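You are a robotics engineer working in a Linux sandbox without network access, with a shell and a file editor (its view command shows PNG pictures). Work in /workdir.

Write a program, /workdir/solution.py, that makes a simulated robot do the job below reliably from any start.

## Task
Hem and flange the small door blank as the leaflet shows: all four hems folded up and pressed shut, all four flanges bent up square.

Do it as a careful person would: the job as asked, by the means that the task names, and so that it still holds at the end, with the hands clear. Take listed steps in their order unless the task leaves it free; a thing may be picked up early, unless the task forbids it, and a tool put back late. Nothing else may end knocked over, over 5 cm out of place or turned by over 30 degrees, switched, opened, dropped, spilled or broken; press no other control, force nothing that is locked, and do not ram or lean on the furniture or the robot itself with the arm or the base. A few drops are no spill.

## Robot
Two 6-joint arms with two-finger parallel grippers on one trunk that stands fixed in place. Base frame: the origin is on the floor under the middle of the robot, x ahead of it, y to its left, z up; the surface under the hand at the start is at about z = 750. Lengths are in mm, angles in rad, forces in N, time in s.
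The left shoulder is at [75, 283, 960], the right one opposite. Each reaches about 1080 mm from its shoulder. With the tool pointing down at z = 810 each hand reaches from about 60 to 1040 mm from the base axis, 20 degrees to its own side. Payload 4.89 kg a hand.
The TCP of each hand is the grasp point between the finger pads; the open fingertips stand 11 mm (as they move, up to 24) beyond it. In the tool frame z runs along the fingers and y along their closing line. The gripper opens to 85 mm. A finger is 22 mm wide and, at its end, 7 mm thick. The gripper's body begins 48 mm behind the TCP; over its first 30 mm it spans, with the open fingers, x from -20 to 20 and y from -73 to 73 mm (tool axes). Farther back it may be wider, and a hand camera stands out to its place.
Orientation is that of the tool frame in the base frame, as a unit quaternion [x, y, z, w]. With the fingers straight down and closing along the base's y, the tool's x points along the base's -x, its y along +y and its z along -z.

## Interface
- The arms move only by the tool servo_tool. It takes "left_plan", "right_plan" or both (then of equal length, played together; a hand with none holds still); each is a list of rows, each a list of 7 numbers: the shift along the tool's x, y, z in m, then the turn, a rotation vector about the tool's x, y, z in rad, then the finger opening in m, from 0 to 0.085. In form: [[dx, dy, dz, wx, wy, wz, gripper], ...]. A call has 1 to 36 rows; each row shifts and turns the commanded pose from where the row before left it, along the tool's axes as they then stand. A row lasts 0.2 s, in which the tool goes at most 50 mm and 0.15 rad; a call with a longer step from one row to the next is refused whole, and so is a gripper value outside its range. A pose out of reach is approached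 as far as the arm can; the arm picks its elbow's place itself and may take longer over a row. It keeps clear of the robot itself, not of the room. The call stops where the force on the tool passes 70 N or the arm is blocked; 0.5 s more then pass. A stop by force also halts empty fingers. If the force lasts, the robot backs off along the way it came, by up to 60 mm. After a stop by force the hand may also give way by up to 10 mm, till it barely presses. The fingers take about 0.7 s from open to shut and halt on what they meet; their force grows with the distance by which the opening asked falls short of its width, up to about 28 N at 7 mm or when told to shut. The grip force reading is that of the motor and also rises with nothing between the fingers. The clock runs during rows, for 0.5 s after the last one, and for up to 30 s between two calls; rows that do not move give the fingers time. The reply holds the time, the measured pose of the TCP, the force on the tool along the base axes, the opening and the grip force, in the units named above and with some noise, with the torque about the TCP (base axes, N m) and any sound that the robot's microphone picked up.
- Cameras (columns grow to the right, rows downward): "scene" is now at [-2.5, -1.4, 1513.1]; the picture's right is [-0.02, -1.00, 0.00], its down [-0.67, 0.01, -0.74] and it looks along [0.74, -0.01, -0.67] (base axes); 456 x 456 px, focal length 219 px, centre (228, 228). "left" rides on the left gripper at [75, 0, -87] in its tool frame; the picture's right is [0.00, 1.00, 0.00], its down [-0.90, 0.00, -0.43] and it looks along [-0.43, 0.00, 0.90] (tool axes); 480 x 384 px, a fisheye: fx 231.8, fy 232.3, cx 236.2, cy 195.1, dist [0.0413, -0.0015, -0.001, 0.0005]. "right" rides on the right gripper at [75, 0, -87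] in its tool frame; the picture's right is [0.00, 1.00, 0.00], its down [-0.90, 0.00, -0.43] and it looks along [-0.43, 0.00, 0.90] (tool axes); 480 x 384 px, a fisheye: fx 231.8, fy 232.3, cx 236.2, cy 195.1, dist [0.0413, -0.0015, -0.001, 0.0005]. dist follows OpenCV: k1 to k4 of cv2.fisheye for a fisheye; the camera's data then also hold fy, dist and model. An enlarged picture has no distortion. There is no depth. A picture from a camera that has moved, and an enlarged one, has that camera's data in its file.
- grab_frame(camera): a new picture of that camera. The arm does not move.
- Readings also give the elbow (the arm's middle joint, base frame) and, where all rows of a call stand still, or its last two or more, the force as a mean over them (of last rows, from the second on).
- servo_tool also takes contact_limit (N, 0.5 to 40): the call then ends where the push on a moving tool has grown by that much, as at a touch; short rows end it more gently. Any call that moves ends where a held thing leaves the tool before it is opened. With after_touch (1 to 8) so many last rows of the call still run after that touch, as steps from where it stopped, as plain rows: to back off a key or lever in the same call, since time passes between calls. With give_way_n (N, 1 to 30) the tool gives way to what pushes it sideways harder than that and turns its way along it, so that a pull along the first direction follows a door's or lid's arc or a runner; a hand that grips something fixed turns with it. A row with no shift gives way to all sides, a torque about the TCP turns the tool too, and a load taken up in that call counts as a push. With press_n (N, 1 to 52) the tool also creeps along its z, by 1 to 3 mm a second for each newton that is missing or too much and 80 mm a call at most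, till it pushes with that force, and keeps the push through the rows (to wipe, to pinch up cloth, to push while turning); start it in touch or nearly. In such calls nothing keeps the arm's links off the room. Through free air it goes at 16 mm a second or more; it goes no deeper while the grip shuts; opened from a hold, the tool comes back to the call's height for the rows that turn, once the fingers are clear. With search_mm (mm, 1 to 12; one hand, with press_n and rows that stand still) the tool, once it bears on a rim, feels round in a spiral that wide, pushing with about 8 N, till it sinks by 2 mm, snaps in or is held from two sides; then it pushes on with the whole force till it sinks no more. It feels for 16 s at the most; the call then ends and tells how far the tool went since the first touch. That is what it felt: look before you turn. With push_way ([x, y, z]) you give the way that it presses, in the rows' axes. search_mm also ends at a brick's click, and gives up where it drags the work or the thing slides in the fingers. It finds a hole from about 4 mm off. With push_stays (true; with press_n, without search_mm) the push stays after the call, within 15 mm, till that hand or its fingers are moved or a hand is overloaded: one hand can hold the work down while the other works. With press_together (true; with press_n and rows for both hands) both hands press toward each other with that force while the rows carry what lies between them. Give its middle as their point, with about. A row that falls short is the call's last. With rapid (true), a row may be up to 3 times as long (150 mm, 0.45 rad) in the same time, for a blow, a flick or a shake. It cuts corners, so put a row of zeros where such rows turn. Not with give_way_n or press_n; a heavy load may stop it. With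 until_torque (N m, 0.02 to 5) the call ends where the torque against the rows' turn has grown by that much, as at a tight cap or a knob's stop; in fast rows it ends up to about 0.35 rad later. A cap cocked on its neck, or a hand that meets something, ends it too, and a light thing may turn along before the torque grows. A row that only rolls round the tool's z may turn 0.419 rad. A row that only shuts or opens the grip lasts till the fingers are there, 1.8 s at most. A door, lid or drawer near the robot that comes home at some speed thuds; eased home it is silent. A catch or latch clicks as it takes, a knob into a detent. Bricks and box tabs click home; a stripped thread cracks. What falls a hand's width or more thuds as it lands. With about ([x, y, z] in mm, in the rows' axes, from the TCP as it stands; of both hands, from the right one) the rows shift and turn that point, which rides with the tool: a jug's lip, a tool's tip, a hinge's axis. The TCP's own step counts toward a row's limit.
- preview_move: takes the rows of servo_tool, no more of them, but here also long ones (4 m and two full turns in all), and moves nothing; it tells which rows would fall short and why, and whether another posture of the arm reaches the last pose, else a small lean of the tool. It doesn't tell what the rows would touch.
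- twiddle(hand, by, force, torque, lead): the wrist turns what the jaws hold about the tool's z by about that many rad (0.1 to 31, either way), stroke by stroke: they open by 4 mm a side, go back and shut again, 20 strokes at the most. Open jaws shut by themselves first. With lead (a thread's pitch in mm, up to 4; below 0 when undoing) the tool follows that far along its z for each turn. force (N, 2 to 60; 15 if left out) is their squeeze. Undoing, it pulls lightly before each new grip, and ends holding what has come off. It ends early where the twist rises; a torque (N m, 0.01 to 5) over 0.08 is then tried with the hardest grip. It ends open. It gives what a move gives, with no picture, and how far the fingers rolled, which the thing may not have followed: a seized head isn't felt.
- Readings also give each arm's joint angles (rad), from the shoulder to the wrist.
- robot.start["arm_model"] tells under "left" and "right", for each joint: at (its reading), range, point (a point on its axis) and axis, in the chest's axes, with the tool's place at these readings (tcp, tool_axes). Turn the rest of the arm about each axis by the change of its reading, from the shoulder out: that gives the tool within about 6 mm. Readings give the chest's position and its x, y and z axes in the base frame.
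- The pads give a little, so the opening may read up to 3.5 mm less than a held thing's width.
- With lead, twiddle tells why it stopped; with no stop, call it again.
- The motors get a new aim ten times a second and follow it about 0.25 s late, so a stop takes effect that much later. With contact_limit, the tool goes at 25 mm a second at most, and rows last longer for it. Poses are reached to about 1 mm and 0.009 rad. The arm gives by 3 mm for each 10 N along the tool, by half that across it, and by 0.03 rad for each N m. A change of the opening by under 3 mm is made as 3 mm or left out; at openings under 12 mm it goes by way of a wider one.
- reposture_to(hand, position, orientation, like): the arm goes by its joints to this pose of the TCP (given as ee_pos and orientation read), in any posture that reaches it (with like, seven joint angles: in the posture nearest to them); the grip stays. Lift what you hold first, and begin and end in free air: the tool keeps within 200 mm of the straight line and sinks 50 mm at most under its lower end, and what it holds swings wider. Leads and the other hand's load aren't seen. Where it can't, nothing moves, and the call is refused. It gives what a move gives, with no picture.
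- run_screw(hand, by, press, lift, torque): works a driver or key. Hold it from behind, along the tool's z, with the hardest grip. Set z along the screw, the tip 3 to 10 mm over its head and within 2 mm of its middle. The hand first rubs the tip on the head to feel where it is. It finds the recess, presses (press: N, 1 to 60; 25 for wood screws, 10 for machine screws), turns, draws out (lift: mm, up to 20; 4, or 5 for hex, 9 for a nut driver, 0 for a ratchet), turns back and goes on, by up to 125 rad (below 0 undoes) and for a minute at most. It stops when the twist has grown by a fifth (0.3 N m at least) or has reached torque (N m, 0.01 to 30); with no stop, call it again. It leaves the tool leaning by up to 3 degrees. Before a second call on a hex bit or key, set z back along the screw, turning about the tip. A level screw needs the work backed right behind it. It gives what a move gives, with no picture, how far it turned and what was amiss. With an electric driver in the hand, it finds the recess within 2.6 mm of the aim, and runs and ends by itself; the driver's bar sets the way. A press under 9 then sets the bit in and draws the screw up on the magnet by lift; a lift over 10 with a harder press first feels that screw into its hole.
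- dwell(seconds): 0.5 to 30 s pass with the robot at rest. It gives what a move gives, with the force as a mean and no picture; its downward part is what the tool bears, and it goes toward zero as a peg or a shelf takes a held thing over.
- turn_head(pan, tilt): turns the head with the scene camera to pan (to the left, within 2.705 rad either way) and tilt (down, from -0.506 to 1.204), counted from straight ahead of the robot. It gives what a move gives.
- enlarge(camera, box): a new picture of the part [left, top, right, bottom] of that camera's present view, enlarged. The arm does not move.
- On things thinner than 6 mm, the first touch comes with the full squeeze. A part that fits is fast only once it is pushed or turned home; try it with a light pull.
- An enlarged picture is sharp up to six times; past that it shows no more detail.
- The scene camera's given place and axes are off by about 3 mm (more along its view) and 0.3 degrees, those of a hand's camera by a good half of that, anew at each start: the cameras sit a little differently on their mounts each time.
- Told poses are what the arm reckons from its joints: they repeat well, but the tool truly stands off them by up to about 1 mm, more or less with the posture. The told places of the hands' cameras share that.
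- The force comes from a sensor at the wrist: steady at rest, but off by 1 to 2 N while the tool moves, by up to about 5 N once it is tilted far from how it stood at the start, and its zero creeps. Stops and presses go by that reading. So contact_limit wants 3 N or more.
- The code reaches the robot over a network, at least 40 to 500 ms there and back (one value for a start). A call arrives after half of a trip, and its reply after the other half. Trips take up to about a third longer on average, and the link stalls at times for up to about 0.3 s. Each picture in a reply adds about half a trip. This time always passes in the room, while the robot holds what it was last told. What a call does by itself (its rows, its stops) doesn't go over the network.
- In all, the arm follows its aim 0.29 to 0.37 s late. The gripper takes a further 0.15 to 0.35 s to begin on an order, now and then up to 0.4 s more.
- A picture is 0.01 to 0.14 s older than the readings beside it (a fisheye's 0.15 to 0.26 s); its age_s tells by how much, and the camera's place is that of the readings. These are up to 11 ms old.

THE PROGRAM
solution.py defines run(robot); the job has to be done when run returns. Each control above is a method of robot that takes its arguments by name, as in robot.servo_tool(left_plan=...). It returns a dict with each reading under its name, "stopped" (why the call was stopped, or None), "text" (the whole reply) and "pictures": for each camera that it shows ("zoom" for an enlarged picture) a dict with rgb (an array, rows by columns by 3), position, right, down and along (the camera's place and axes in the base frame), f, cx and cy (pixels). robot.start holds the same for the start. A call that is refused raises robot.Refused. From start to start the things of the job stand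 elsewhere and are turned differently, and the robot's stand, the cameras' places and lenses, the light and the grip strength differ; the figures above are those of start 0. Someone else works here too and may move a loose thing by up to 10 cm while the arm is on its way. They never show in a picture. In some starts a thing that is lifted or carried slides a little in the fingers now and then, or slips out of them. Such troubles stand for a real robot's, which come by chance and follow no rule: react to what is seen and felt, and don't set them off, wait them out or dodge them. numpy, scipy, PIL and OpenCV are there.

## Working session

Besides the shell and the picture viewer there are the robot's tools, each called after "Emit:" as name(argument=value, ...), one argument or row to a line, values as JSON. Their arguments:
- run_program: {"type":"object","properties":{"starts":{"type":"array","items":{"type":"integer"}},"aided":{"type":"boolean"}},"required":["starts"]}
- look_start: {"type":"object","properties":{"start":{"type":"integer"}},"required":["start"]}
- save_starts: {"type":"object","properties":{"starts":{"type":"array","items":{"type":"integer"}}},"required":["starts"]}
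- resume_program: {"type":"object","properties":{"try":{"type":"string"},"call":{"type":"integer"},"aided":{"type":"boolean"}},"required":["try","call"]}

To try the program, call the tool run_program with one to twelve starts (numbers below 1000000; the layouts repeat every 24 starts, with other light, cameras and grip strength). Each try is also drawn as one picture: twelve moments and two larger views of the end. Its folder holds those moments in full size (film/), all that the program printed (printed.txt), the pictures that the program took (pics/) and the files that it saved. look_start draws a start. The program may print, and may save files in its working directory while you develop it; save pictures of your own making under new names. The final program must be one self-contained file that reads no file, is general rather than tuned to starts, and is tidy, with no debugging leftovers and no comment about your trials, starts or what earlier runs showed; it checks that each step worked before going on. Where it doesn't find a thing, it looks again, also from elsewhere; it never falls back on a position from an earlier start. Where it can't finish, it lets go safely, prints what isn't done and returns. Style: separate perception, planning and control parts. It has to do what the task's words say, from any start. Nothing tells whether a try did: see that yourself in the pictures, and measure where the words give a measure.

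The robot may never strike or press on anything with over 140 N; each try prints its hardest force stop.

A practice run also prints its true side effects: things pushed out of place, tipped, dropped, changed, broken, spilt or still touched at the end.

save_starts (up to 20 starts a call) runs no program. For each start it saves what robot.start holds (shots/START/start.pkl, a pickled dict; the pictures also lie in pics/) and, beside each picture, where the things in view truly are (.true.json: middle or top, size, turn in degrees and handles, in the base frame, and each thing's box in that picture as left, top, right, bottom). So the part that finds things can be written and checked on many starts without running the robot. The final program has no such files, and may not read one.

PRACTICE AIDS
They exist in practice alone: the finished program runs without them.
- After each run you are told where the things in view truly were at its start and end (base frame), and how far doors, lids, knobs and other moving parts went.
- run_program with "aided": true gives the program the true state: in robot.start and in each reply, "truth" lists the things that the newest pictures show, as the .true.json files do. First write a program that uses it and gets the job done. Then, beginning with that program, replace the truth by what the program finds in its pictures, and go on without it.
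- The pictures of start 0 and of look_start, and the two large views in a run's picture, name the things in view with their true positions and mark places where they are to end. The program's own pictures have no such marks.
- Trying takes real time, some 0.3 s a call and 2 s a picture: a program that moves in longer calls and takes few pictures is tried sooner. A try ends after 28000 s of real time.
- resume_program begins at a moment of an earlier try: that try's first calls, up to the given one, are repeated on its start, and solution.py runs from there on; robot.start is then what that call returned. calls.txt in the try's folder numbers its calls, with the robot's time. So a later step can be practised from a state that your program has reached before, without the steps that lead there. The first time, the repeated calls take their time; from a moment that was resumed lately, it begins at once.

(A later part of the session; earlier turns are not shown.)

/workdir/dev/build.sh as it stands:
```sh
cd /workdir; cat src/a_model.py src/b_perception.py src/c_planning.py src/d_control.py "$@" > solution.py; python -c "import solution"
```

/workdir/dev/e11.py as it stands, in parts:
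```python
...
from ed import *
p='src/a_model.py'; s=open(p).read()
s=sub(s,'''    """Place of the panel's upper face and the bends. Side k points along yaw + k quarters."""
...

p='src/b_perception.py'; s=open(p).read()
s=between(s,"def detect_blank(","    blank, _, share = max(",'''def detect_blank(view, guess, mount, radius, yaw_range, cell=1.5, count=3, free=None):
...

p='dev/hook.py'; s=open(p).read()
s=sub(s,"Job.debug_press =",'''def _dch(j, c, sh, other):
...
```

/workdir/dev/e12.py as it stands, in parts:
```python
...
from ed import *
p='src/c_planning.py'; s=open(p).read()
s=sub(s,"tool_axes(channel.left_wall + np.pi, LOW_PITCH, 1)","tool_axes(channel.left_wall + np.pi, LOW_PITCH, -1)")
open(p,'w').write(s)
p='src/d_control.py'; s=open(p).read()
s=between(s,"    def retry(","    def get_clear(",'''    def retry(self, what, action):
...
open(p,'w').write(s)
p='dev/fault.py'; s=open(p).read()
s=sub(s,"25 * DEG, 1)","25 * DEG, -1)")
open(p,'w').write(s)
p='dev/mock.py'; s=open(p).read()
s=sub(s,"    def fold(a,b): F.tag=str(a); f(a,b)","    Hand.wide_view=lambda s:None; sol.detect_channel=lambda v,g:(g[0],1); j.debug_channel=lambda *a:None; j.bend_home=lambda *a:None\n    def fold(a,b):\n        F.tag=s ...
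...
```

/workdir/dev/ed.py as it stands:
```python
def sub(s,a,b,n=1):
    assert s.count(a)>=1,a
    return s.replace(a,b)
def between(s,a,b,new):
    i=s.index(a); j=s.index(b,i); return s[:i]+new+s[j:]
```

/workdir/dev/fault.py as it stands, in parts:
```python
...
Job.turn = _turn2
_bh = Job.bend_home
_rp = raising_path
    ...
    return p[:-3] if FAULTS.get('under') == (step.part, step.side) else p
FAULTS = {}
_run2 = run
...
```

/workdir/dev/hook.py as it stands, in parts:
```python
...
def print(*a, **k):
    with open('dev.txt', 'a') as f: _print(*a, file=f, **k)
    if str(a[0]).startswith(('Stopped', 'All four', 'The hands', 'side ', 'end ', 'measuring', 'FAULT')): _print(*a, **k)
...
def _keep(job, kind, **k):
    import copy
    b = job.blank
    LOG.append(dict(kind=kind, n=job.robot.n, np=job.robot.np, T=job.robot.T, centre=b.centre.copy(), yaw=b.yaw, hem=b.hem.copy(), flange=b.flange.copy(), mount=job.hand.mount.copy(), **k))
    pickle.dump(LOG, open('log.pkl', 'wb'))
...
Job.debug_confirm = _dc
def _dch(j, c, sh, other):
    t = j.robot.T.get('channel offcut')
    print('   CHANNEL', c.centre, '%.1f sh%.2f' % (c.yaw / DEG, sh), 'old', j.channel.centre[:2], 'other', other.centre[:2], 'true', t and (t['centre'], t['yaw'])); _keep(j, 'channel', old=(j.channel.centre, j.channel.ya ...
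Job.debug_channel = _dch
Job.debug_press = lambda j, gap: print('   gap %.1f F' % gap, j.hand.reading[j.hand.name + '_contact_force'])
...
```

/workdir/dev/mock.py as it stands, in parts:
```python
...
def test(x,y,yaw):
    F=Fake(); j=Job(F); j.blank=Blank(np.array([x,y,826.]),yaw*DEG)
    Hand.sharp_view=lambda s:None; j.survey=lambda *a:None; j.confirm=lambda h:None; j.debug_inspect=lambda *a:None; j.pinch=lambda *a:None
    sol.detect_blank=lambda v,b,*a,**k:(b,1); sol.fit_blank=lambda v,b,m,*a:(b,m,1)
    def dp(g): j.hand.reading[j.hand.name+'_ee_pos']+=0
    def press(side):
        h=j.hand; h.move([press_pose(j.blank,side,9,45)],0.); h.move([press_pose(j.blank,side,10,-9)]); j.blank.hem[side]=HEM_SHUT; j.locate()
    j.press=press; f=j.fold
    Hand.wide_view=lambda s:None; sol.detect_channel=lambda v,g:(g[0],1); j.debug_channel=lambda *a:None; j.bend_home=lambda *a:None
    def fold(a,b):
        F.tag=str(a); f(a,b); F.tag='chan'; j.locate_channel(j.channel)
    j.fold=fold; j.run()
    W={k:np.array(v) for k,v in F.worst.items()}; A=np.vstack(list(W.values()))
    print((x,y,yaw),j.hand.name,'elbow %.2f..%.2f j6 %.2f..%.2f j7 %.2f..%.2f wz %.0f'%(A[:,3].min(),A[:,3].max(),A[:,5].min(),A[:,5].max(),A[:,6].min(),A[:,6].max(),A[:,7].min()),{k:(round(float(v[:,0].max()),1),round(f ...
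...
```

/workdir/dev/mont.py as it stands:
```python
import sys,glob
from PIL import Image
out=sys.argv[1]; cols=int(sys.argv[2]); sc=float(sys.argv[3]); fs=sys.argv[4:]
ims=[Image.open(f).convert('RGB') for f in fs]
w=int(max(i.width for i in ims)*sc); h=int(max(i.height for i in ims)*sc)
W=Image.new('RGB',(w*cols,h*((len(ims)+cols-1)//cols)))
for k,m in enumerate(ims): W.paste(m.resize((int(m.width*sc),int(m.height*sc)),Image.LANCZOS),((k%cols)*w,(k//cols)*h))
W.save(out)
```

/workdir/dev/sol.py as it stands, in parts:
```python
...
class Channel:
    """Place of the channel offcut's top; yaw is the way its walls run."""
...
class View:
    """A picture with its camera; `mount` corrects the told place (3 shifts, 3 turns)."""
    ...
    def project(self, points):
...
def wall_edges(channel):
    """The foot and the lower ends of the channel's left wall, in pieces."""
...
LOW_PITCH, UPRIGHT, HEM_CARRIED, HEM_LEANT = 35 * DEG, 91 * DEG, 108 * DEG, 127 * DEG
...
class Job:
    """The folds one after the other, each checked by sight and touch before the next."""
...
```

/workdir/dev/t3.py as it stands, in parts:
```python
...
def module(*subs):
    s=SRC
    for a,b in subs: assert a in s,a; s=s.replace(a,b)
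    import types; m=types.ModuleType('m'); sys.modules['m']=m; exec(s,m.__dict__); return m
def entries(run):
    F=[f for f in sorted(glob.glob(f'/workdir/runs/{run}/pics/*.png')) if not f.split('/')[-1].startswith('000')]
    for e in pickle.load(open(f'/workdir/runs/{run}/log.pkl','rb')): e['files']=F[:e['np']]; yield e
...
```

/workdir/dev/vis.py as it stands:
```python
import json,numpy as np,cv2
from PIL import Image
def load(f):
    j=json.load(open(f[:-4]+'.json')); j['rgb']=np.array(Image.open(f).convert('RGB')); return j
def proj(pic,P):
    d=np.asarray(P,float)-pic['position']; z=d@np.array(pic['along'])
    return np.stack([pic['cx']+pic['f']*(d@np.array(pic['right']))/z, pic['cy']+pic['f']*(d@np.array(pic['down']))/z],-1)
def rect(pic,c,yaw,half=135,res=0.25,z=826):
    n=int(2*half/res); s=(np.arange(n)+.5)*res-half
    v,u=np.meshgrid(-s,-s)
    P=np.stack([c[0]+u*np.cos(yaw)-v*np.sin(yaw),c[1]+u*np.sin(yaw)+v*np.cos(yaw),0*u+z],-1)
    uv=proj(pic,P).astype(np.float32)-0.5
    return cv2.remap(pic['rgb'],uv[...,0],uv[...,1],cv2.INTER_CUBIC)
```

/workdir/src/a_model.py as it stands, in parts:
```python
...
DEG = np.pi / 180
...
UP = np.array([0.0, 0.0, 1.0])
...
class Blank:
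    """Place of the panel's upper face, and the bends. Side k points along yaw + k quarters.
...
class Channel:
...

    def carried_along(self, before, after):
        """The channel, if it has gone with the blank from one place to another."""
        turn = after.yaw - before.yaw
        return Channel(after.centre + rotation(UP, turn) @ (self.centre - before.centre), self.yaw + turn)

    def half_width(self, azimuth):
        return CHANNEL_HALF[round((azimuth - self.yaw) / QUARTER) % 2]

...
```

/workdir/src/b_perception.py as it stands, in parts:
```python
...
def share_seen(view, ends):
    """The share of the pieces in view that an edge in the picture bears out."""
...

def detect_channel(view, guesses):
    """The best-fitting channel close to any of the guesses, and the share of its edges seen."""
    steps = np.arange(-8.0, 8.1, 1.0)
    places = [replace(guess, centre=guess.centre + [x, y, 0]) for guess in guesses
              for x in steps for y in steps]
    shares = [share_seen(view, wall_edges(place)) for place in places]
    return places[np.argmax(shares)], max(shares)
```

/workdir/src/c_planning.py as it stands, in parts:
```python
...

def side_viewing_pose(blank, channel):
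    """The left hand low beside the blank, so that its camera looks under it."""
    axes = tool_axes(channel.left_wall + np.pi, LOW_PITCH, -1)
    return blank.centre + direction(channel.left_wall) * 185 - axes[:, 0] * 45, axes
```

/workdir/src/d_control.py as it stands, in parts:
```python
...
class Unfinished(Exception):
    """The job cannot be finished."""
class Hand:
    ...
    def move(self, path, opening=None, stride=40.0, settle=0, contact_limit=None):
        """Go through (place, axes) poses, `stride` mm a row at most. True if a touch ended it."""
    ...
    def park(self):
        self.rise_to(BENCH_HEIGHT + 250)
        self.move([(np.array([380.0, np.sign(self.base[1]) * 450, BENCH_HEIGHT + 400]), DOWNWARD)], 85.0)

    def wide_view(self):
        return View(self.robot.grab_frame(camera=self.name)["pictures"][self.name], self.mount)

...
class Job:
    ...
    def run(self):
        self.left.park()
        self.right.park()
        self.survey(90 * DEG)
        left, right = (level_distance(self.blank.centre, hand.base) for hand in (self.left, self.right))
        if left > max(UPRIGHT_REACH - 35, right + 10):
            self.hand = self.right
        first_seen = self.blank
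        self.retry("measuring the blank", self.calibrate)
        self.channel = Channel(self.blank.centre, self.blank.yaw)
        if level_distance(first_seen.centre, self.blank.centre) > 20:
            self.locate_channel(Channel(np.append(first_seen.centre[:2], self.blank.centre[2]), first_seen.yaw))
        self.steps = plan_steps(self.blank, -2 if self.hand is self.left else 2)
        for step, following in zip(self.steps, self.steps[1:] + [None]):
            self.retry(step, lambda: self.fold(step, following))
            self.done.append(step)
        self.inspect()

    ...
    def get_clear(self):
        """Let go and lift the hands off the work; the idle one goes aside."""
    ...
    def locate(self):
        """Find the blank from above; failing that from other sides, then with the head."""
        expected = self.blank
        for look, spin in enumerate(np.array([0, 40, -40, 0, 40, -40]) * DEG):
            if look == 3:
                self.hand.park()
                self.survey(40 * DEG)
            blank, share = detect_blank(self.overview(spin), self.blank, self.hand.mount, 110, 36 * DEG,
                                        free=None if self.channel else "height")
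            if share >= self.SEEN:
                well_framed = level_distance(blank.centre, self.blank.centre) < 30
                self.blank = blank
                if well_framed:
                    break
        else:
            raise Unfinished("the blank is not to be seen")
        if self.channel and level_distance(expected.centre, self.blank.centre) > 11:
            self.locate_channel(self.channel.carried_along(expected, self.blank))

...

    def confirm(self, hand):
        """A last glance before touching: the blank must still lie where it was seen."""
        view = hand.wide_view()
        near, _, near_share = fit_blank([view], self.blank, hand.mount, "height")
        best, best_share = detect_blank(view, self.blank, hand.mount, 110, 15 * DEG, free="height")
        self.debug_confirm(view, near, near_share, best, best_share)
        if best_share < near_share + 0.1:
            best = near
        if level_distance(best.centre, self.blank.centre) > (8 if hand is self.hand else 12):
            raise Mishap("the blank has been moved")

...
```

Emit:
run_program(
  starts=[25,30],
  aided=true,
)

```text
start 25: the program ran to its end; ended at 200 s after 89 calls; force stops 0; side effects: none; picture: runs/023_start25/film.png
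truly, at the start (base frame, mm): lock end hem of the small door blank middle [636.0, 75.0, 826.0], turned to -0.0 degrees (shut 0.0, open 90.0); lock end flange of the small door blank middle [657.0, 75.0, 826.0], turned to -0.0 degrees (shut 0.0, open 90.0); left side hem of the small door blank middle [752.0, 180.0, 826.0], turned to -0.0 degrees (shut 0.0, open 90.0); left side flange of the small door blank middle [752.0, 158.0, 826.0], turned to -0.0 degrees (shut 0.0, open 90.0); right side hem of the small door blank middle [754.0, -27.0, 826.0], turned to -0.0 degrees (shut 0.0, open 90.0); right side flange of the small door blank middle [754.0, -5.0, 826.0], turned to -0.0 degrees (shut 0.0, open 90.0); small door blank middle [753.0, 77.0, 826.0], turned -89.0 degrees; channel offcut middle [753.0, 77.0, 787.0], turned -89.0 degrees; leaflet middle [871.0, -353.0, 883.0], turned -106.0 degrees; cotton rag middle [817.0, 339.0, 765.0], its own corners [[818.0, 400.0, 751.0], [915.0, 344.0, 755.0], [843.0, 278.0, 761.0], [701.0, 388.0, 751.0]], 36% lying open; hinge end flange of the small door blank middle [849.0, 78.0, 826.0], turned to -0.0 degrees (shut 0.0, open 90.0)
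truly, at the end (base frame, mm): 
truly, parts that move: lock end hem of the small door blank turns from 0 (shut) to 90 (open) degrees: -0 at the start, -0 to -0 on the way, -0 at the end; lock end flange of the small door blank turns from 0 (shut) to 90 (open) degrees: -0 at the start, -0 to -0 on the way, -0 at the end; left side hem of the small door blank turns from 0 (shut) to 90 (open) degrees: -0 at the start, -0 to 174 on the way, 174 at the end; left side flange of the small door blank turns from 0 (shut) to 90 (open) degrees: -0 at the start, -0.1 to -0 on the way, -0 at the end; right side hem of the small door blank turns from 0 (shut) to 90 (open) degrees: -0 at the start, -0 to -0 on the way, -0 at the end; right side flange of the small door blank turns from 0 (shut) to 90 (open) degrees: -0 at the start, -0 to -0 on the way, -0 at the end; hinge end flange of the small door blank turns from 0 (shut) to 90 (open) degrees: -0 at the start, -0 to -0 on the way, -0 at the end; hinge end hem of the small door blank turns from 0 (shut) to 90 (open) degrees: -0 at the start, -0 to -0 on the way, -0 at the end
FAULT _slide_blank (25, -22)
side hem 1: the blank has been moved
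FAULT _push_channel 45
side hem 2: the blank has been moved
Stopped: the channel is not to be seen. Not done: side hem 2, end hem 1, end hem 2, side flange 2, side flange 1, end flange 1, end flange 2.

start 30: the program ran to its end; ended at 563 s after 264 calls; force stops 0; side effects: none; picture: runs/023_start30/film.png
truly, at the start (base frame, mm): right side hem of the small door blank middle [641.0, -128.0, 826.0], turned to -0.0 degrees (shut 0.0, open 90.0); right side flange of the small door blank middle [642.0, -107.0, 826.0], turned to -0.0 degrees (shut 0.0, open 90.0); leaflet middle [766.0, -361.0, 883.0], turned -112.0 degrees; small door blank middle [646.0, -25.0, 826.0], turned -93.0 degrees; lock end flange of the small door blank middle [550.0, -21.0, 826.0], turned to -0.0 degrees (shut 0.0, open 90.0); hinge end flange of the small door blank middle [742.0, -30.0, 826.0], turned to -0.0 degrees (shut 0.0, open 90.0); channel offcut middle [646.0, -25.0, 787.0], turned -93.0 degrees; lock end hem of the small door blank middle [529.0, -20.0, 826.0], turned to -0.0 degrees (shut 0.0, open 90.0); hinge end hem of the small door blank middle [763.0, -30.0, 826.0], turned to -0.0 degrees (shut 0.0, open 90.0); left side hem of the small door blank middle [650.0, 78.0, 826.0], turned to -0.0 degrees (shut 0.0, open 90.0); left side flange of the small door blank middle [649.0, 56.0, 826.0], turned to -0.0 degrees (shut 0.0, open 90.0); cotton rag middle [724.0, 233.0, 765.0], its own corners [[729.0, 294.0, 751.0], [822.0, 233.0, 755.0], [747.0, 171.0, 761.0], [612.0, 289.0, 751.0]], 36% lying open
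truly, at the end (base frame, mm): 
truly, parts that move: right side hem of the small door blank turns from 0 (shut) to 90 (open) degrees: -0 at the start, -0 to 174 on the way, 174 at the end; right side flange of the small door blank turns from 0 (shut) to 90 (open) degrees: -0 at the start, -0.1 to 90.3 on the way, 90.3 at the end; lock end flange of the small door blank turns from 0 (shut) to 90 (open) degrees: -0 at the start, -0.3 to 90.4 on the way, 90.4 at the end; hinge end flange of the small door blank turns from 0 (shut) to 90 (open) degrees: -0 at the start, -0.1 to 90.3 on the way, 90.3 at the end; lock end hem of the small door blank turns from 0 (shut) to 90 (open) degrees: -0 at the start, -0 to 174 on the way, 174 at the end; hinge end hem of the small door blank turns from 0 (shut) to 90 (open) degrees: -0 at the start, -0 to 174 on the way, 174 at the end; left side hem of the small door blank turns from 0 (shut) to 90 (open) degrees: -0 at the start, -0 to 174 on the way, 174 at the end; left side flange of the small door blank turns from 0 (shut) to 90 (open) degrees: -0 at the start, -0.1 to 90.2 on the way, 90.2 at the end
FAULT _slide_blank (-20, 28)
measuring the blank: the blank has been moved
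FAULT _slide_blank (-25, 15)
side hem 1: the blank has been moved
FAULT drop at 0.3
side hem 1: the thing left the tool
FAULT _push_channel 35
end hem 2: the blank has been moved
All four hems are shut and all four flanges are square.
```

```bash
cd /workdir && for s in 25 30; do echo "--- $s"; sed -e 's/ *w[0-9.]* \[[^]]*\]//g' runs/023_start$s/dev.txt | grep -A1 "FAULT\|CHANNEL\|NOTE" | grep -v "CONF\|gap\|^--" | cut -c1-230; done; cd dev; cat > t8.py <<'EOF'
from t3 import *
M=module(); cv2=M.cv2
ims=[]
for run in sys.argv[1:]:
    for e in entries(run):
        if e['kind']!='channel': continue
        v=M.View(load(e['files'][-1]),e['mount']); im=np.array(v.picture['rgb']).copy(); t=e['T']['channel offcut']
        c=M.Channel(np.append(t['centre'][:2],825.6),np.radians(t['yaw']+90))
        for a in v.project(M.wall_edges(c)).mean(1): cv2.circle(im,(int(a[0]*8-4),int(a[1]*8-4)),8,(255,0,0),-1,cv2.LINE_AA,3)
        ims.append(np.rot90(im,-1)[:240])
while len(ims)%3: ims.append(ims[0]*0)
Image.fromarray(np.vstack([np.hstack(ims[i:i+3]) for i in range(0,len(ims),3)])).save('/workdir/pics/m.png')
EOF
python t8.py 023_start25 023_start30
```

```text
--- 25
FAULT _slide_blank (25, -22)
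   CHANNEL [751.9  74.9 825.7] 0.7 sh1.00 old [751.9  75.9] other [775.3  56.6] true ([753.0, 77.0, 787.0], -89.0)
 #35 t72 LOC [775.3  56.6 825.7] 0.6 sh0.94 err [-0.7 -0.4] 0.0  ch [1.1 2.1]
FAULT _push_channel 45
   CHANNEL [751.1  18.3 825.7] -0.5 sh0.33 old [751.9  74.9] other [752.1  11.3] true ([755.0, 37.0, 787.0], -89.0)
   CHANNEL [750.1  19.3 825.7] -0.5 sh0.39 old [751.9  74.9] other [752.1  11.3] true ([755.0, 37.0, 787.0], -89.0)
Stopped: the channel is not to be seen. Not done: side hem 2, end hem 1, end hem 2, side flange 2, side flange 1, end flange 1, end flange 2.
--- 30
FAULT _slide_blank (-20, 28)
   CHANNEL [646.1 -26.2 825.6] -2.6 sh0.96 old [627.3   0.2] other [644.1 -28.2] true ([646.0, -25.0, 787.0], -93.0)
== side hem 1 1 left
FAULT _slide_blank (-25, 15)
   CHANNEL [646.1 -26.2 825.6] -2.6 sh0.92 old [646.1 -26.2] other [620.4 -11.2] true ([646.0, -25.0, 787.0], -93.0)
 #73 t140 LOC [598.5 -11.  825.6] -92.4 sh0.93 err [-0.7  1. ] -0.0 h1=124.2 ch [-0.1  1.2]
FAULT drop at 0.3
side hem 1: the thing left the tool
FAULT _push_channel 35
   CHANNEL [646.  -56.  825.6] -2.8 sh0.99 old [646.1 -26.2] other [647. -56.] true ([646.0, -55.0, 787.0], -92.0)
 #163 t336 LOC [617.1 -51.3 825.6] -362.4 sh0.87 err [-0.9  1.5] -0.0  ch [0. 1.]
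```

View /workdir/pics/m.png

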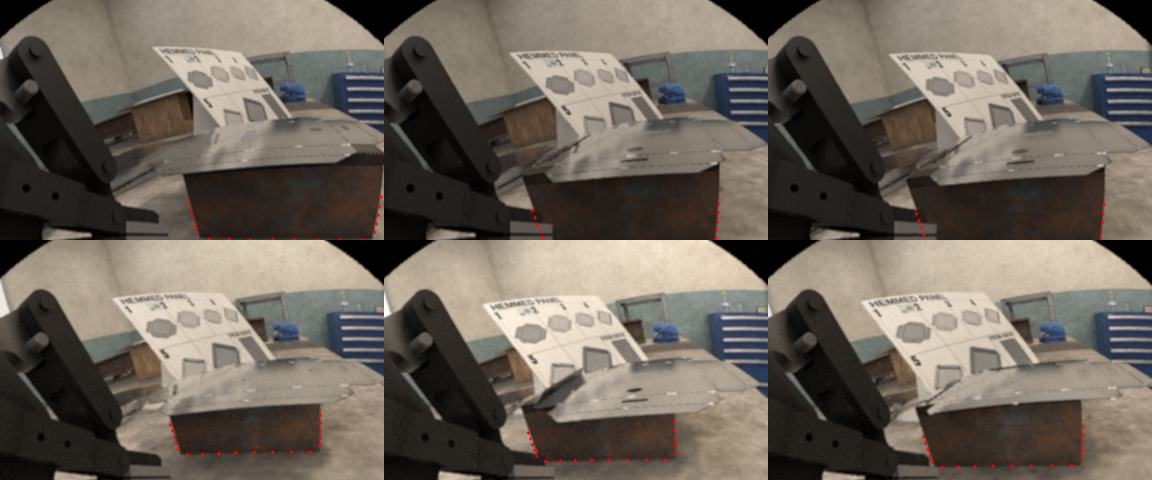

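```bash
cd /workdir && cat > dev/e13.py <<'EOF'
import sys; sys.path.insert(0,'dev')
from ed import *
p='src/a_model.py'; s=open(p).read()
s=between(s,"    def carried_along(","    def half_width(","")
open(p,'w').write(s)
p='src/b_perception.py'; s=open(p).read()
s=s[:s.index("def detect_channel(")]+'''def detect_channel(view, blank, yaws):
    """The best-fitting channel under the blank, and the share of its wall's edges that were seen."""
    def best(centre, turns, steps):
        places = [Channel(centre + [x, y, 0], yaw) for yaw in turns for x in steps for y in steps]
        shares = [share_seen(view, wall_edges(place)) for place in places]
        return places[np.argmax(shares)], max(shares)

    rough, _ = best(blank.centre, yaws, np.arange(-72, 73, 3))
    return best(rough.centre, rough.yaw + np.arange(-4, 5) * DEG, np.arange(-3, 4))


'''
open(p,'w').write(s)
p='src/c_planning.py'; s=open(p).read()
s=sub(s,"def side_viewing_pose(blank, channel):","def side_viewing_pose(blank, channel, distance):")
s=sub(s,"* 185 - axes[:, 0] * 45","* distance - axes[:, 0] * 35")
open(p,'w').write(s)
p='src/d_control.py'; s=open(p).read()
s=between(s,"            self.locate_channel(self.channel.carried","    def confirm(",'''            self.locate_channel(self.blank.yaw - expected.yaw)

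    def locate_channel(self, turn):
        """Look under a blank that has moved and turned: the channel may have gone with it."""
        self.hand.park()
        for distance in (205.0, 245.0):
            place, axes = side_viewing_pose(self.blank, self.channel, distance)
            self.left.move([(place + UP * 110, axes), (place, axes)], 0.0, settle=1)
            view = self.left.wide_view()
            self.get_clear()
            channel, share = detect_channel(view, self.blank, (self.channel.yaw, self.channel.yaw + turn))
            self.debug_channel(channel, share)
            if share >= self.SEEN:
                self.channel = channel
                return
        raise Unfinished("the channel is not to be seen")

''')
s=sub(s,"self.locate_channel(Channel(np.append(first_seen.centre[:2], self.blank.centre[2]), first_seen.yaw))","self.locate_channel(first_seen.yaw - self.blank.yaw)")
open(p,'w').write(s)
p='dev/hook.py'; s=open(p).read()
s=between(s,"def _dch(","Job.debug_channel",'''def _dch(j, c, sh):
    t = j.robot.T.get('channel offcut')
    print('   CHANNEL', c.centre, '%.1f sh%.2f' % (c.yaw / DEG, sh), 'old', j.channel.centre[:2], 'true', t and (t['centre'], t['yaw'])); _keep(j, 'channel')
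''')
open(p,'w').write(s)
p='dev/mock.py'; s=open(p).read()
s=sub(s,"lambda v,g:(g[0],1)","lambda v,b,y:(j.channel,1)"); s=sub(s,"j.locate_channel(j.channel)","j.locate_channel(0)")
open(p,'w').write(s)
EOF
python dev/e13.py; cd dev; cat > t9.py <<'EOF'
from t3 import *
import time
M=module()
for run in ('022_start30','023_start25','023_start30','021_start6','021_start4'):
    for i,e in enumerate([e for e in entries(run) if e['kind'] in('channel','low')]):
        if e['kind']=='low' and i!=1: continue
        v=M.View(load(e['files'][-1]),e['mount']); t=e['T']['channel offcut']; y=np.radians(t['yaw']+90); t0=time.time()
        b=M.Blank(e['centre'],e['yaw'])
        c,sh=M.detect_channel(v,b,(y+0.02,y+0.2)); 
        far,shf=M.detect_channel(v,M.replace(b,centre=np.append(t['centre'][:2],825.6)+[0,-95,0]),(y,))
        print(run,c.centre[:2]-t['centre'][:2],round(np.degrees(c.yaw-y),1),round(sh,2),'false',round(shf,2),round(time.time()-t0,1))
EOF
python t9.py
```

```text
022_start30 [-0.37 -0.79] 0.1 0.96 false 0.67 5.2
022_start30 [1.33 1.34] 1.1 0.94 false 0.68 5.2
023_start25 [-0.69 -2.41] -0.9 1.0 false 0.28 5.7
023_start25 [-0.79 -0.84] -0.9 0.83 false 0.34 5.3
023_start25 [1.21 0.16] 0.1 0.79 false 0.71 5.5
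023_start30 [-0.69 -0.81] -0.9 0.98 false 0.71 5.6
023_start30 [-1.46 -0.01] -0.9 0.97 false 0.72 5.9
023_start30 [-0.86 -0.27] -1.9 1.0 false 0.42 5.4
021_start6 [-4.57  0.79] 1.1 0.99 false 0.73 5.2
021_start4 [-1.83 -0.48] 0.1 1.0 false 0.66 5.5
```

```bash
cd /workdir && python - <<'EOF'
import sys; sys.path.insert(0,'dev')
from ed import *
p='dev/fault.py'; s=open(p).read()
s=between(s,"_bh = Job.bend_home","FAULTS = {}",'''_fo = Job.fold
def _fold2(j, step, following):
    global UPRIGHT
    f = FAULTS.get(('upright', j.steps.index(step)))
    if not f: return _fo(j, step, following)
    print('FAULT upright', f); UPRIGHT = f * DEG
    try: _fo(j, step, following)
    finally: UPRIGHT = 91 * DEG
    j.blank.flange[step.side] = UPRIGHT
Job.fold = _fold2
''')
open(p,'w').write(s)
EOF
cat > dev/x4.py <<'EOF'
def choose(robot):
    y = [t for t in robot.start['truth'] if 'lock end hem' in t['name']][0]['pivot'][1]
    if y > 40: return {('confirm', 2): (_slide_blank, (25, -22)), ('confirm', 6): (_push_channel, 45), ('turn', 3): 0.4, ('turn', 7): 0.55, ('upright', 6): 83}
    return {('confirm', 3): (_slide_blank, (20, 25)), ('turn', 2): 0.5, ('turn', 6): 0.5, ('upright', 5): 84, ('upright', 7): 97}
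EOF
cat src/*.py > dev/sol.py && timeout 550 python dev/mock.py 2>&1 | cut -c1-200; sh dev/build.sh dev/hook.py dev/fault.py dev/x4.py
```

```text
(812, 0, 0) left elbow 0.39..1.91 j6 0.61..2.05 j7 -1.27..2.03 wz 902 {}
(812, -20, -5) right elbow 0.25..1.98 j6 0.61..2.12 j7 -1.21..2.11 wz 905 {'side flange 2': (0.0, 0.25)}
(800, -175, -10) right elbow 0.48..2.12 j6 0.61..2.04 j7 -1.28..2.01 wz 902 {}
(800, 175, 10) left elbow 0.79..2.12 j6 0.62..2.04 j7 -1.28..2.01 wz 902 {}
(620, 135, 10) left elbow 1.49..2.48 j6 0.62..2.27 j7 -1.19..2.24 wz 909 {}
(620, -135, -10) left elbow 0.76..2.05 j6 0.61..2.17 j7 -1.17..2.16 wz 906 {}
(715, -110, -8) left elbow 0.51..1.92 j6 0.61..2.08 j7 -1.24..2.07 wz 903 {}
(770, -40, 5) right elbow 0.59..2.11 j6 0.61..1.92 j7 -1.36..1.89 wz 900 {}
(728, -141, -6) right elbow 0.83..2.26 j6 0.61..2.06 j7 -1.29..2.01 wz 903 {}
```

Emit:
run_program(
  starts=[25,31],
  aided=true,
)

```text
start 25: the program ran to its end; ended at 663 s after 282 calls; force stops 0; side effects: none; picture: runs/024_start25/film.png
truly, at the start (base frame, mm): lock end hem of the small door blank middle [636.0, 75.0, 826.0], turned to -0.0 degrees (shut 0.0, open 90.0); lock end flange of the small door blank middle [657.0, 75.0, 826.0], turned to -0.0 degrees (shut 0.0, open 90.0); left side hem of the small door blank middle [752.0, 180.0, 826.0], turned to -0.0 degrees (shut 0.0, open 90.0); left side flange of the small door blank middle [752.0, 158.0, 826.0], turned to -0.0 degrees (shut 0.0, open 90.0); right side hem of the small door blank middle [754.0, -27.0, 826.0], turned to -0.0 degrees (shut 0.0, open 90.0); right side flange of the small door blank middle [754.0, -5.0, 826.0], turned to -0.0 degrees (shut 0.0, open 90.0);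 small door blank middle [753.0, 77.0, 826.0], turned -89.0 degrees; channel offcut middle [753.0, 77.0, 787.0], turned -89.0 degrees; leaflet middle [871.0, -353.0, 883.0], turned -106.0 degrees; cotton rag middle [817.0, 339.0, 765.0], its own corners [[818.0, 400.0, 751.0], [915.0, 344.0, 755.0], [843.0, 278.0, 761.0], [701.0, 388.0, 751.0]], 36% lying open; hinge end flange of the small door blank middle [849.0, 78.0, 826.0], turned to -0.0 degrees (shut 0.0, open 90.0)
truly, at the end (base frame, mm): 
truly, parts that move: lock end hem of the small door blank turns from 0 (shut) to 90 (open) degrees: -0 at the start, -0 to 174 on the way, 174 at the end; lock end flange of the small door blank turns from 0 (shut) to 90 (open) degrees: -0 at the start, -0.2 to 90.6 on the way, 90.6 at the end; left side hem of the small door blank turns from 0 (shut) to 90 (open) degrees: -0 at the start, -0 to 174 on the way, 174 at the end; left side flange of the small door blank turns from 0 (shut) to 90 (open) degrees: -0 at the start, -0.1 to 91 on the way, 90.9 at the end; right side hem of the small door blank turns from 0 (shut) to 90 (open) degrees: -0 at the start, -0 to 174 on the way, 174 at the end; right side flange of the small door blank turns from 0 (shut) to 90 (open) degrees: -0 at the start, -0.2 to 91.2 on the way, 91.1 at the end; hinge end flange of the small door blank turns from 0 (shut) to 90 (open) degrees: -0 at the start, -0.2 to 90.7 on the way, 90.7 at the end; hinge end hem of the small door blank turns from 0 (shut) to 90 (open) degrees: -0 at the start, -0 to 174 on the way, 174 at the end
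FAULT _slide_blank (25, -22)
side hem 1: the blank has been moved
FAULT _push_channel 45
side hem 2: the blank has been moved
FAULT drop at 0.4
end hem 1: the thing left the tool
FAULT drop at 0.55
side flange 1: the thing left the tool
FAULT upright 83
All four hems are shut and all four flanges are square.

start 31: the program ran to its end; ended at 720 s after 303 calls; force stops 0; side effects: none; picture: runs/024_start31/film.png
truly, at the start (base frame, mm): right side hem of the small door blank middle [703.0, -240.0, 826.0], turned to -0.0 degrees (shut 0.0, open 90.0); right side flange of the small door blank middle [705.0, -219.0, 826.0], turned to -0.0 degrees (shut 0.0, open 90.0); lock end hem of the small door blank middle [598.0, -124.0, 826.0], turned to -0.0 degrees (shut 0.0, open 90.0); lock end flange of the small door blank middle [620.0, -126.0, 826.0], turned to -0.0 degrees (shut 0.0, open 90.0); leaflet middle [749.0, -458.0, 883.0], turned -123.0 degrees; left side hem of the small door blank middle [727.0, -35.0, 826.0], turned to -0.0 degrees (shut 0.0, open 90.0); left side flange of the small door blank middle [724.0, -56.0, 826.0], turned to -0.0 degrees (shut 0.0, open 90.0); small door blank middle [715.0, -137.0, 826.0], turned -97.0 degrees; channel offcut middle [715.0, -137.0, 787.0], turned -97.0 degrees; cotton rag middle [812.0, 115.0, 765.0], its own corners [[821.0, 175.0, 751.0], [909.0, 108.0, 755.0], [830.0, 52.0, 761.0], [703.0, 179.0, 751.0]], 36% lying open; hinge end flange of the small door blank middle [810.0, -148.0, 826.0], turned to -0.0 degrees (shut 0.0, open 90.0)
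truly, at the end (base frame, mm): 
truly, parts that move: right side hem of the small door blank turns from 0 (shut) to 90 (open) degrees: -0 at the start, -0 to 174 on the way, 174 at the end; right side flange of the small door blank turns from 0 (shut) to 90 (open) degrees: -0 at the start, -0 to 90.9 on the way, 90.9 at the end; lock end hem of the small door blank turns from 0 (shut) to 90 (open) degrees: -0 at the start, -0 to 174 on the way, 174 at the end; lock end flange of the small door blank turns from 0 (shut) to 90 (open) degrees: -0 at the start, -0.3 to 96.8 on the way, 96.7 at the end; left side hem of the small door blank turns from 0 (shut) to 90 (open) degrees: -0 at the start, -0 to 174 on the way, 174 at the end; left side flange of the small door blank turns from 0 (shut) to 90 (open) degrees: -0 at the start, -0.3 to 90 on the way, 90 at the end; hinge end flange of the small door blank turns from 0 (shut) to 90 (open) degrees: -0 at the start, -0.1 to 90.5 on the way, 90.2 at the end; hinge end hem of the small door blank turns from 0 (shut) to 90 (open) degrees: -0 at the start, -0 to 174 on the way, 174 at the end
FAULT _slide_blank (20, 25)
side hem 1: the blank has been moved
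FAULT drop at 0.5
side hem 2: the thing left the tool
FAULT drop at 0.5
side flange 2: the thing left the tool
FAULT upright 84
FAULT upright 97
Stopped: not every flange is square. Not done: end flange 2.
```

```bash
cd /workdir && for s in 25 31; do echo "--- $s"; sed -e 's/ *w[0-9.]* \[[^]]*\]//g; s/ ch \[.*//' runs/024_start$s/dev.txt | grep -A2 "FAULT\|CHANNEL\|NOTE\|INSPECT" | grep -v "CONF\|gap\|^--\|^==" | cut -c1-170; done
```

```text
--- 25
FAULT _slide_blank (25, -22)
side hem 1: the blank has been moved
   CHANNEL [751.5  74.7 825.5] -0.3 sh1.00 old [752.   75.8] true ([753.0, 77.0, 787.0], -89.0)
 #35 t71 LOC [776.5  56.7 825.5] 0.6 sh0.93 err [ 0.5 -0.5] -0.0 
FAULT _push_channel 45
side hem 2: the blank has been moved
   CHANNEL [751.6  33.2 825.5] -1.3 sh0.91 old [751.5  74.7] true ([753.0, 35.0, 787.0], -90.0)
 #82 t192 LOC [728.6   7.2 825.5] -93.1 sh0.95 err [-0.9 -0.7] 0.2 
FAULT drop at 0.4
end hem 1: the thing left the tool
 #127 t306 LOC [735.7  47.  825.5] -320.2 sh0.83 err [-0.9  0.1] 0.3 h0=106.0
FAULT drop at 0.55
side flange 1: the thing left the tool
 #215 t511 LOC [738.1  44.4 825.5] -582.2 sh0.85 err [ 0.3 -0.6] 0.2 f1=90.9 f3=91.1
FAULT upright 83
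INSPECT [83.9 91.8 90.9 91.2] 0.94 err [0.1 0.1] 0.3 f0=82.2 f1=90.9 f2=90.6 f3=91.1
 #275 t646 LOC [748.4  32.5 825.5] -721.5 sh0.92 err [0.4 0.5] 0.0 f0=90.7 f1=90.9 f2=90.6 f3=91.1
INSPECT [92.4 91.1 90.9 92.4] 0.93 err [ 0.4 -0.2] 0.1 f0=90.7 f1=90.9 f2=90.6 f3=91.1
All four hems are shut and all four flanges are square.
--- 31
FAULT _slide_blank (20, 25)
side hem 1: the blank has been moved
   CHANNEL [ 712.9 -139.7  825.1] -8.5 sh1.00 old [ 714.4 -137.2] true ([715.0, -137.0, 787.0], -97.0)
 #52 t115 LOC [ 733.9 -115.7  825.1] -6.4 sh0.88 err [ 0.4 -0.3] -0.0 h1=91.1
FAULT drop at 0.5
side hem 2: the thing left the tool
 #86 t205 LOC [ 698.1 -126.1  825.1] 7.7 sh0.94 err [-0.9 -0.9] -0.1 h3=106.7
FAULT drop at 0.5
side flange 2: the thing left the tool
 #203 t484 LOC [ 699.  -124.2  825.1] 130.5 sh0.89 err [ 0.4 -0.1] 0.1 f3=90.8
FAULT upright 84
FAULT upright 97
INSPECT [92.  84.6 96.7 91.4] 0.96 err [-0.1  0.9] 0.2 f0=90.2 f1=83.4 f2=96.7 f3=90.9
 #271 t650 LOC [ 710.1 -135.4  825.1] 351.6 sh0.82 err [-0.4  0.6] -0.1 f0=90.2 f1=90.0 f2=96.7 f3=90.9
INSPECT [91.7 90.4 97.4 92. ] 0.91 err [-0.5  0.6] 0.2 f0=90.2 f1=90.0 f2=96.7 f3=90.9
 #295 t701 LOC [ 707.1 -134.2  825.1] 352.3 sh0.81 err [-0.6  0.5] -0.1 f0=90.2 f1=90.0 f2=96.7 f3=90.9
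INSPECT [91.9 91.4 97.4 90.9] 0.89 err [-0.1  0.9] 0.0 f0=90.2 f1=90.0 f2=96.7 f3=90.9
Stopped: not every flange is square. Not done: end flange 2.
```

View /workdir/runs/024_start25/film.png

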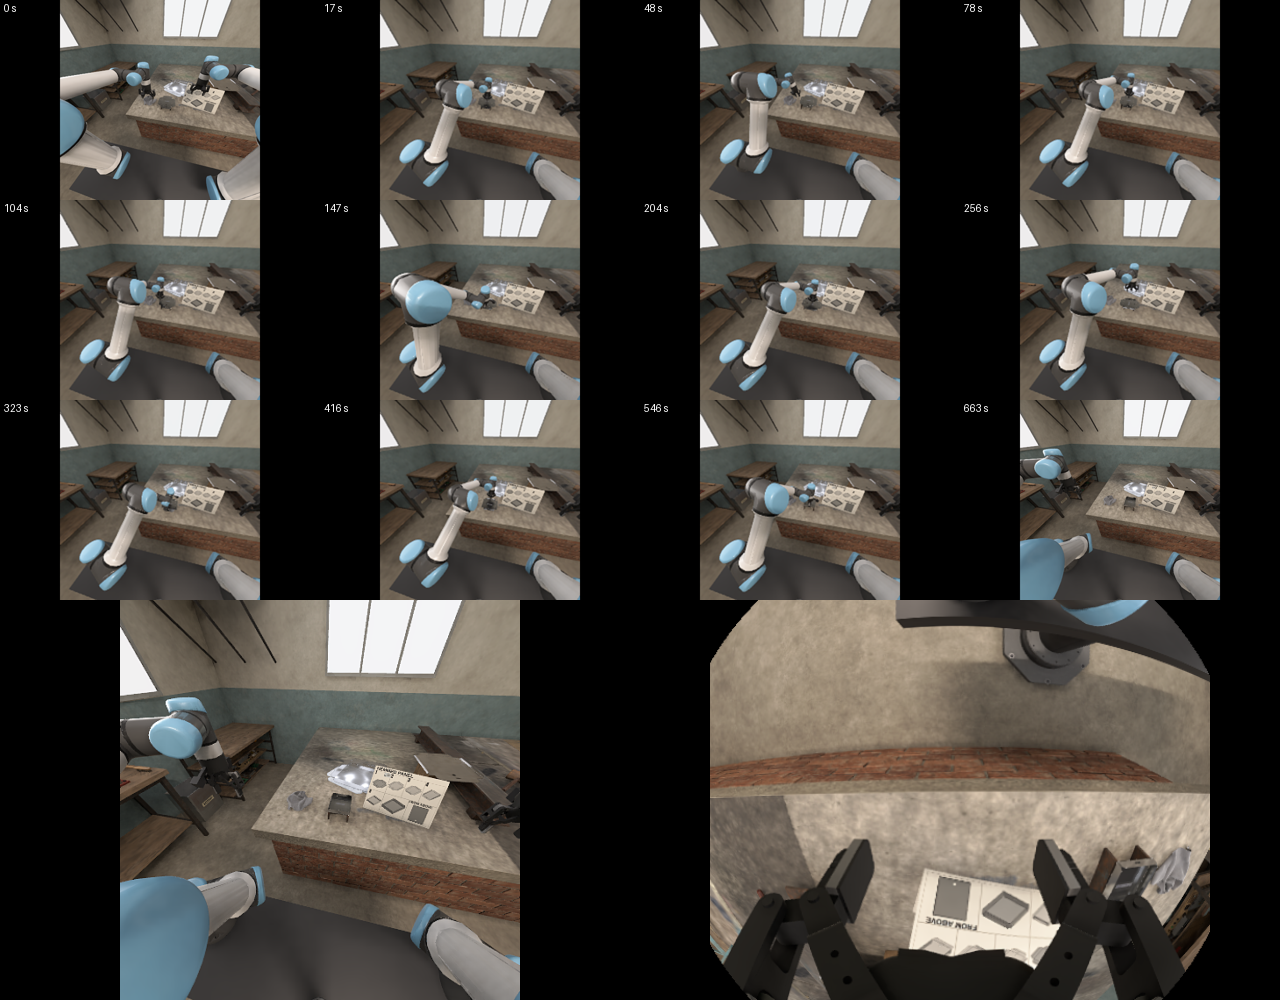

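```bash
cd /workdir && cat > dev/x5.py <<'EOF'
def run(robot):
    job = Job(robot); job.left.park(); job.right.park()
    r = robot.grab_frame(camera='scene'); v = View(r['pictures']['scene'])
    c = np.array([t for t in r['truth'] if t['name'] == 'leaflet'][0]['centre'])
    m = v.project(c); robot.enlarge(camera='scene', box=[int(m[0] - 45), int(m[1] - 50), int(m[0] + 45), int(m[1] + 40)])
EOF
sh dev/build.sh dev/x5.py
```

```text
(no output)
```

Emit:
run_program(
  starts=[27,33,29],
  aided=true,
)

```text
start 27: the program crashed; ended at 4 s after 3 calls; force stops 0; side effects: none; picture: runs/025_start27/film.png
truly, at the start (base frame, mm): right side hem of the small door blank middle [671.0, -5.0, 826.0], turned to -0.0 degrees (shut 0.0, open 90.0); right side flange of the small door blank middle [670.0, 17.0, 826.0], turned to -0.0 degrees (shut 0.0, open 90.0); lock end hem of the small door blank middle [550.0, 94.0, 826.0], turned to -0.0 degrees (shut 0.0, open 90.0); lock end flange of the small door blank middle [571.0, 95.0, 826.0], turned to -0.0 degrees (shut 0.0, open 90.0); left side hem of the small door blank middle [663.0, 201.0, 826.0], turned to -0.0 degrees (shut 0.0, open 90.0); left side flange of the small door blank middle [664.0, 180.0, 826.0], turned to -0.0 degrees (shut 0.0, open 90.0); small door blank middle [667.0, 98.0, 826.0], turned -88.0 degrees; cotton rag middle [724.0, 363.0, 765.0], its own corners [[723.0, 423.0, 751.0], [821.0, 371.0, 755.0], [752.0, 303.0, 761.0], [607.0, 409.0, 751.0]], 36% lying open; channel offcut middle [667.0, 98.0, 787.0], turned -88.0 degrees; leaflet middle [841.0, -294.0, 883.0], turned -108.0 degrees; hinge end flange of the small door blank middle [763.0, 102.0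, 826.0], turned to -0.0 degrees (shut 0.0, open 90.0); hinge end hem of the small door blank middle [784.0, 103.0, 826.0], turned to -0.0 degrees (shut 0.0, open 90.0)
truly, at the end (base frame, mm): 
truly, parts that move: right side hem of the small door blank turns from 0 (shut) to 90 (open) degrees: -0 at the start, -0 to -0 on the way, -0 at the end; right side flange of the small door blank turns from 0 (shut) to 90 (open) degrees: -0 at the start, -0 to -0 on the way, -0 at the end; lock end hem of the small door blank turns from 0 (shut) to 90 (open) degrees: -0 at the start, -0 to -0 on the way, -0 at the end; lock end flange of the small door blank turns from 0 (shut) to 90 (open) degrees: -0 at the start, -0 to -0 on the way, -0 at the end; left side hem of the small door blank turns from 0 (shut) to 90 (open) degrees: -0 at the start, -0 to -0 on the way, -0 at the end; left side flange of the small door blank turns from 0 (shut) to 90 (open) degrees: -0 at the start, -0 to -0 on the way, -0 at the end; hinge end flange of the small door blank turns from 0 (shut) to 90 (open) degrees: -0 at the start, -0 to -0 on the way, -0 at the end; hinge end hem of the small door blank turns from 0 (shut) to 90 (open) degrees: -0 at the start, -0 to -0 on the way, -0 at the end
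Traceback (most recent call last):
  File "solution.py", line 948, in run
    c = np.array([t for t in r['truth'] if t['name'] == 'leaflet'][0]['centre'])
                 ~~~~~~~~~~~~~~~~~~~~~~~~~~~~~~~~~~~~~~~~~~~~~~~~~^^^
IndexError: list index out of range

start 33: the program crashed; ended at 5 s after 3 calls; force stops 0; side effects: none; picture: runs/025_start33/film.png
truly, at the start (base frame, mm): lock end hem of the small door blank middle [646.0, 61.0, 826.0], turned to -0.0 degrees (shut 0.0, open 90.0); lock end flange of the small door blank middle [667.0, 63.0, 826.0], turned to -0.0 degrees (shut 0.0, open 90.0); left side hem of the small door blank middle [750.0, 177.0, 826.0], turned to -0.0 degrees (shut 0.0, open 90.0); left side flange of the small door blank middle [752.0, 156.0, 826.0], turned to -0.0 degrees (shut 0.0, open 90.0); right side hem of the small door blank middle [774.0, -28.0, 826.0], turned to -0.0 degrees (shut 0.0, open 90.0); right side flange of the small door blank middle [771.0, -7.0, 826.0], turned to -0.0 degrees (shut 0.0, open 90.0); small door blank middle [762.0, 74.0, 826.0], turned -83.0 degrees; channel offcut middle [762.0, 74.0, 787.0], turned -83.0 degrees
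truly, at the end (base frame, mm): 
truly, parts that move: lock end hem of the small door blank turns from 0 (shut) to 90 (open) degrees: -0 at the start, -0 to -0 on the way, -0 at the end; lock end flange of the small door blank turns from 0 (shut) to 90 (open) degrees: -0 at the start, -0 to -0 on the way, -0 at the end; left side hem of the small door blank turns from 0 (shut) to 90 (open) degrees: -0 at the start, -0 to -0 on the way, -0 at the end; left side flange of the small door blank turns from 0 (shut) to 90 (open) degrees: -0 at the start, -0 to -0 on the way, -0 at the end; right side hem of the small door blank turns from 0 (shut) to 90 (open) degrees: -0 at the start, -0 to -0 on the way, -0 at the end; right side flange of the small door blank turns from 0 (shut) to 90 (open) degrees: -0 at the start, -0 to -0 on the way, -0 at the end
Traceback (most recent call last):
  File "solution.py", line 948, in run
    c = np.array([t for t in r['truth'] if t['name'] == 'leaflet'][0]['centre'])
                 ~~~~~~~~~~~~~~~~~~~~~~~~~~~~~~~~~~~~~~~~~~~~~~~~~^^^
IndexError: list index out of range

start 29: the program crashed; ended at 4 s after 3 calls; force stops 0; side effects: none; picture: runs/025_start29/film.png
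truly, at the start (base frame, mm): lock end hem of the small door blank middle [612.0, -59.0, 826.0], turned to -0.0 degrees (shut 0.0, open 90.0); lock end flange of the small door blank middle [634.0, -60.0, 826.0], turned to -0.0 degrees (shut 0.0, open 90.0); right side hem of the small door blank middle [723.0, -169.0, 826.0], turned to -0.0 degrees (shut 0.0, open 90.0); left side hem of the small door blank middle [736.0, 37.0, 826.0], turned to -0.0 degrees (shut 0.0, open 90.0); right side flange of the small door blank middle [724.0, -148.0, 826.0], turned to -0.0 degrees (shut 0.0, open 90.0); left side flange of the small door blank middle [734.0, 15.0, 826.0], turned to -0.0 degrees (shut 0.0, open 90.0); leaflet middle [757.0, -405.0, 883.0], turned -126.0 degrees; small door blank middle [729.0, -66.0, 826.0], turned -94.0 degrees; channel offcut middle [729.0, -66.0, 787.0], turned -94.0 degrees; cotton rag middle [813.0, 191.0, 765.0], its own corners [[819.0, 251.0, 751.0], [910.0, 189.0, 755.0], [835.0, 128.0, 761.0], [701.0, 249.0, 751.0]], 36% lying open
truly, at the end (base frame, mm): 
truly, parts that move: lock end hem of the small door blank turns from 0 (shut) to 90 (open) degrees: -0 at the start, -0 to -0 on the way, -0 at the end; lock end flange of the small door blank turns from 0 (shut) to 90 (open) degrees: -0 at the start, -0 to -0 on the way, -0 at the end; right side hem of the small door blank turns from 0 (shut) to 90 (open) degrees: -0 at the start, -0 to -0 on the way, -0 at the end; left side hem of the small door blank turns from 0 (shut) to 90 (open) degrees: -0 at the start, -0 to -0 on the way, -0 at the end; right side flange of the small door blank turns from 0 (shut) to 90 (open) degrees: -0 at the start, -0 to -0 on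 the way, -0 at the end; left side flange of the small door blank turns from 0 (shut) to 90 (open) degrees: -0 at the start, -0 to -0 on the way, -0 at the end
Traceback (most recent call last):
  File "solution.py", line 948, in run
    c = np.array([t for t in r['truth'] if t['name'] == 'leaflet'][0]['centre'])
                 ~~~~~~~~~~~~~~~~~~~~~~~~~~~~~~~~~~~~~~~~~~~~~~~~~^^^
IndexError: list index out of range
```

```bash
cd /workdir && python dev/mont.py pics/m.png 3 1.15 runs/025_start*/pics/*zoom.png
```

```text
Traceback (most recent call last):
  File "/workdir/dev/mont.py", line 4, in <module>
    ims=[Image.open(f).convert('RGB') for f in fs]
         ~~~~~~~~~~^^^
FileNotFoundError: [Errno 2] No such file or directory: 'runs/025_start*/pics/*zoom.png'
```

View /workdir/pics/m.png

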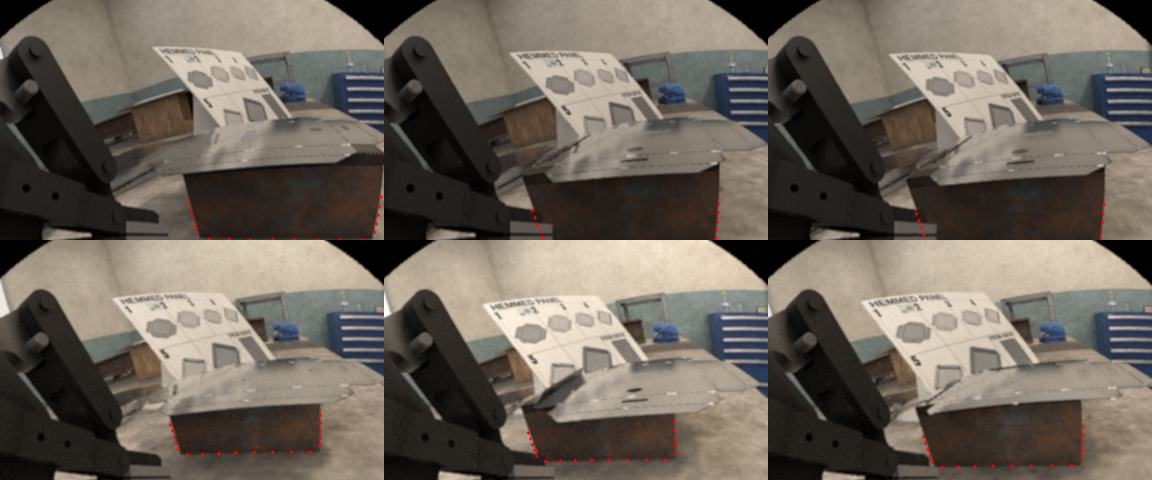

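```bash
cd /workdir && sed -i "s/for t in r\['truth'\]/for t in robot.start['truth']/" dev/x5.py && sh dev/build.sh dev/x5.py
```

```text
(no output)
```

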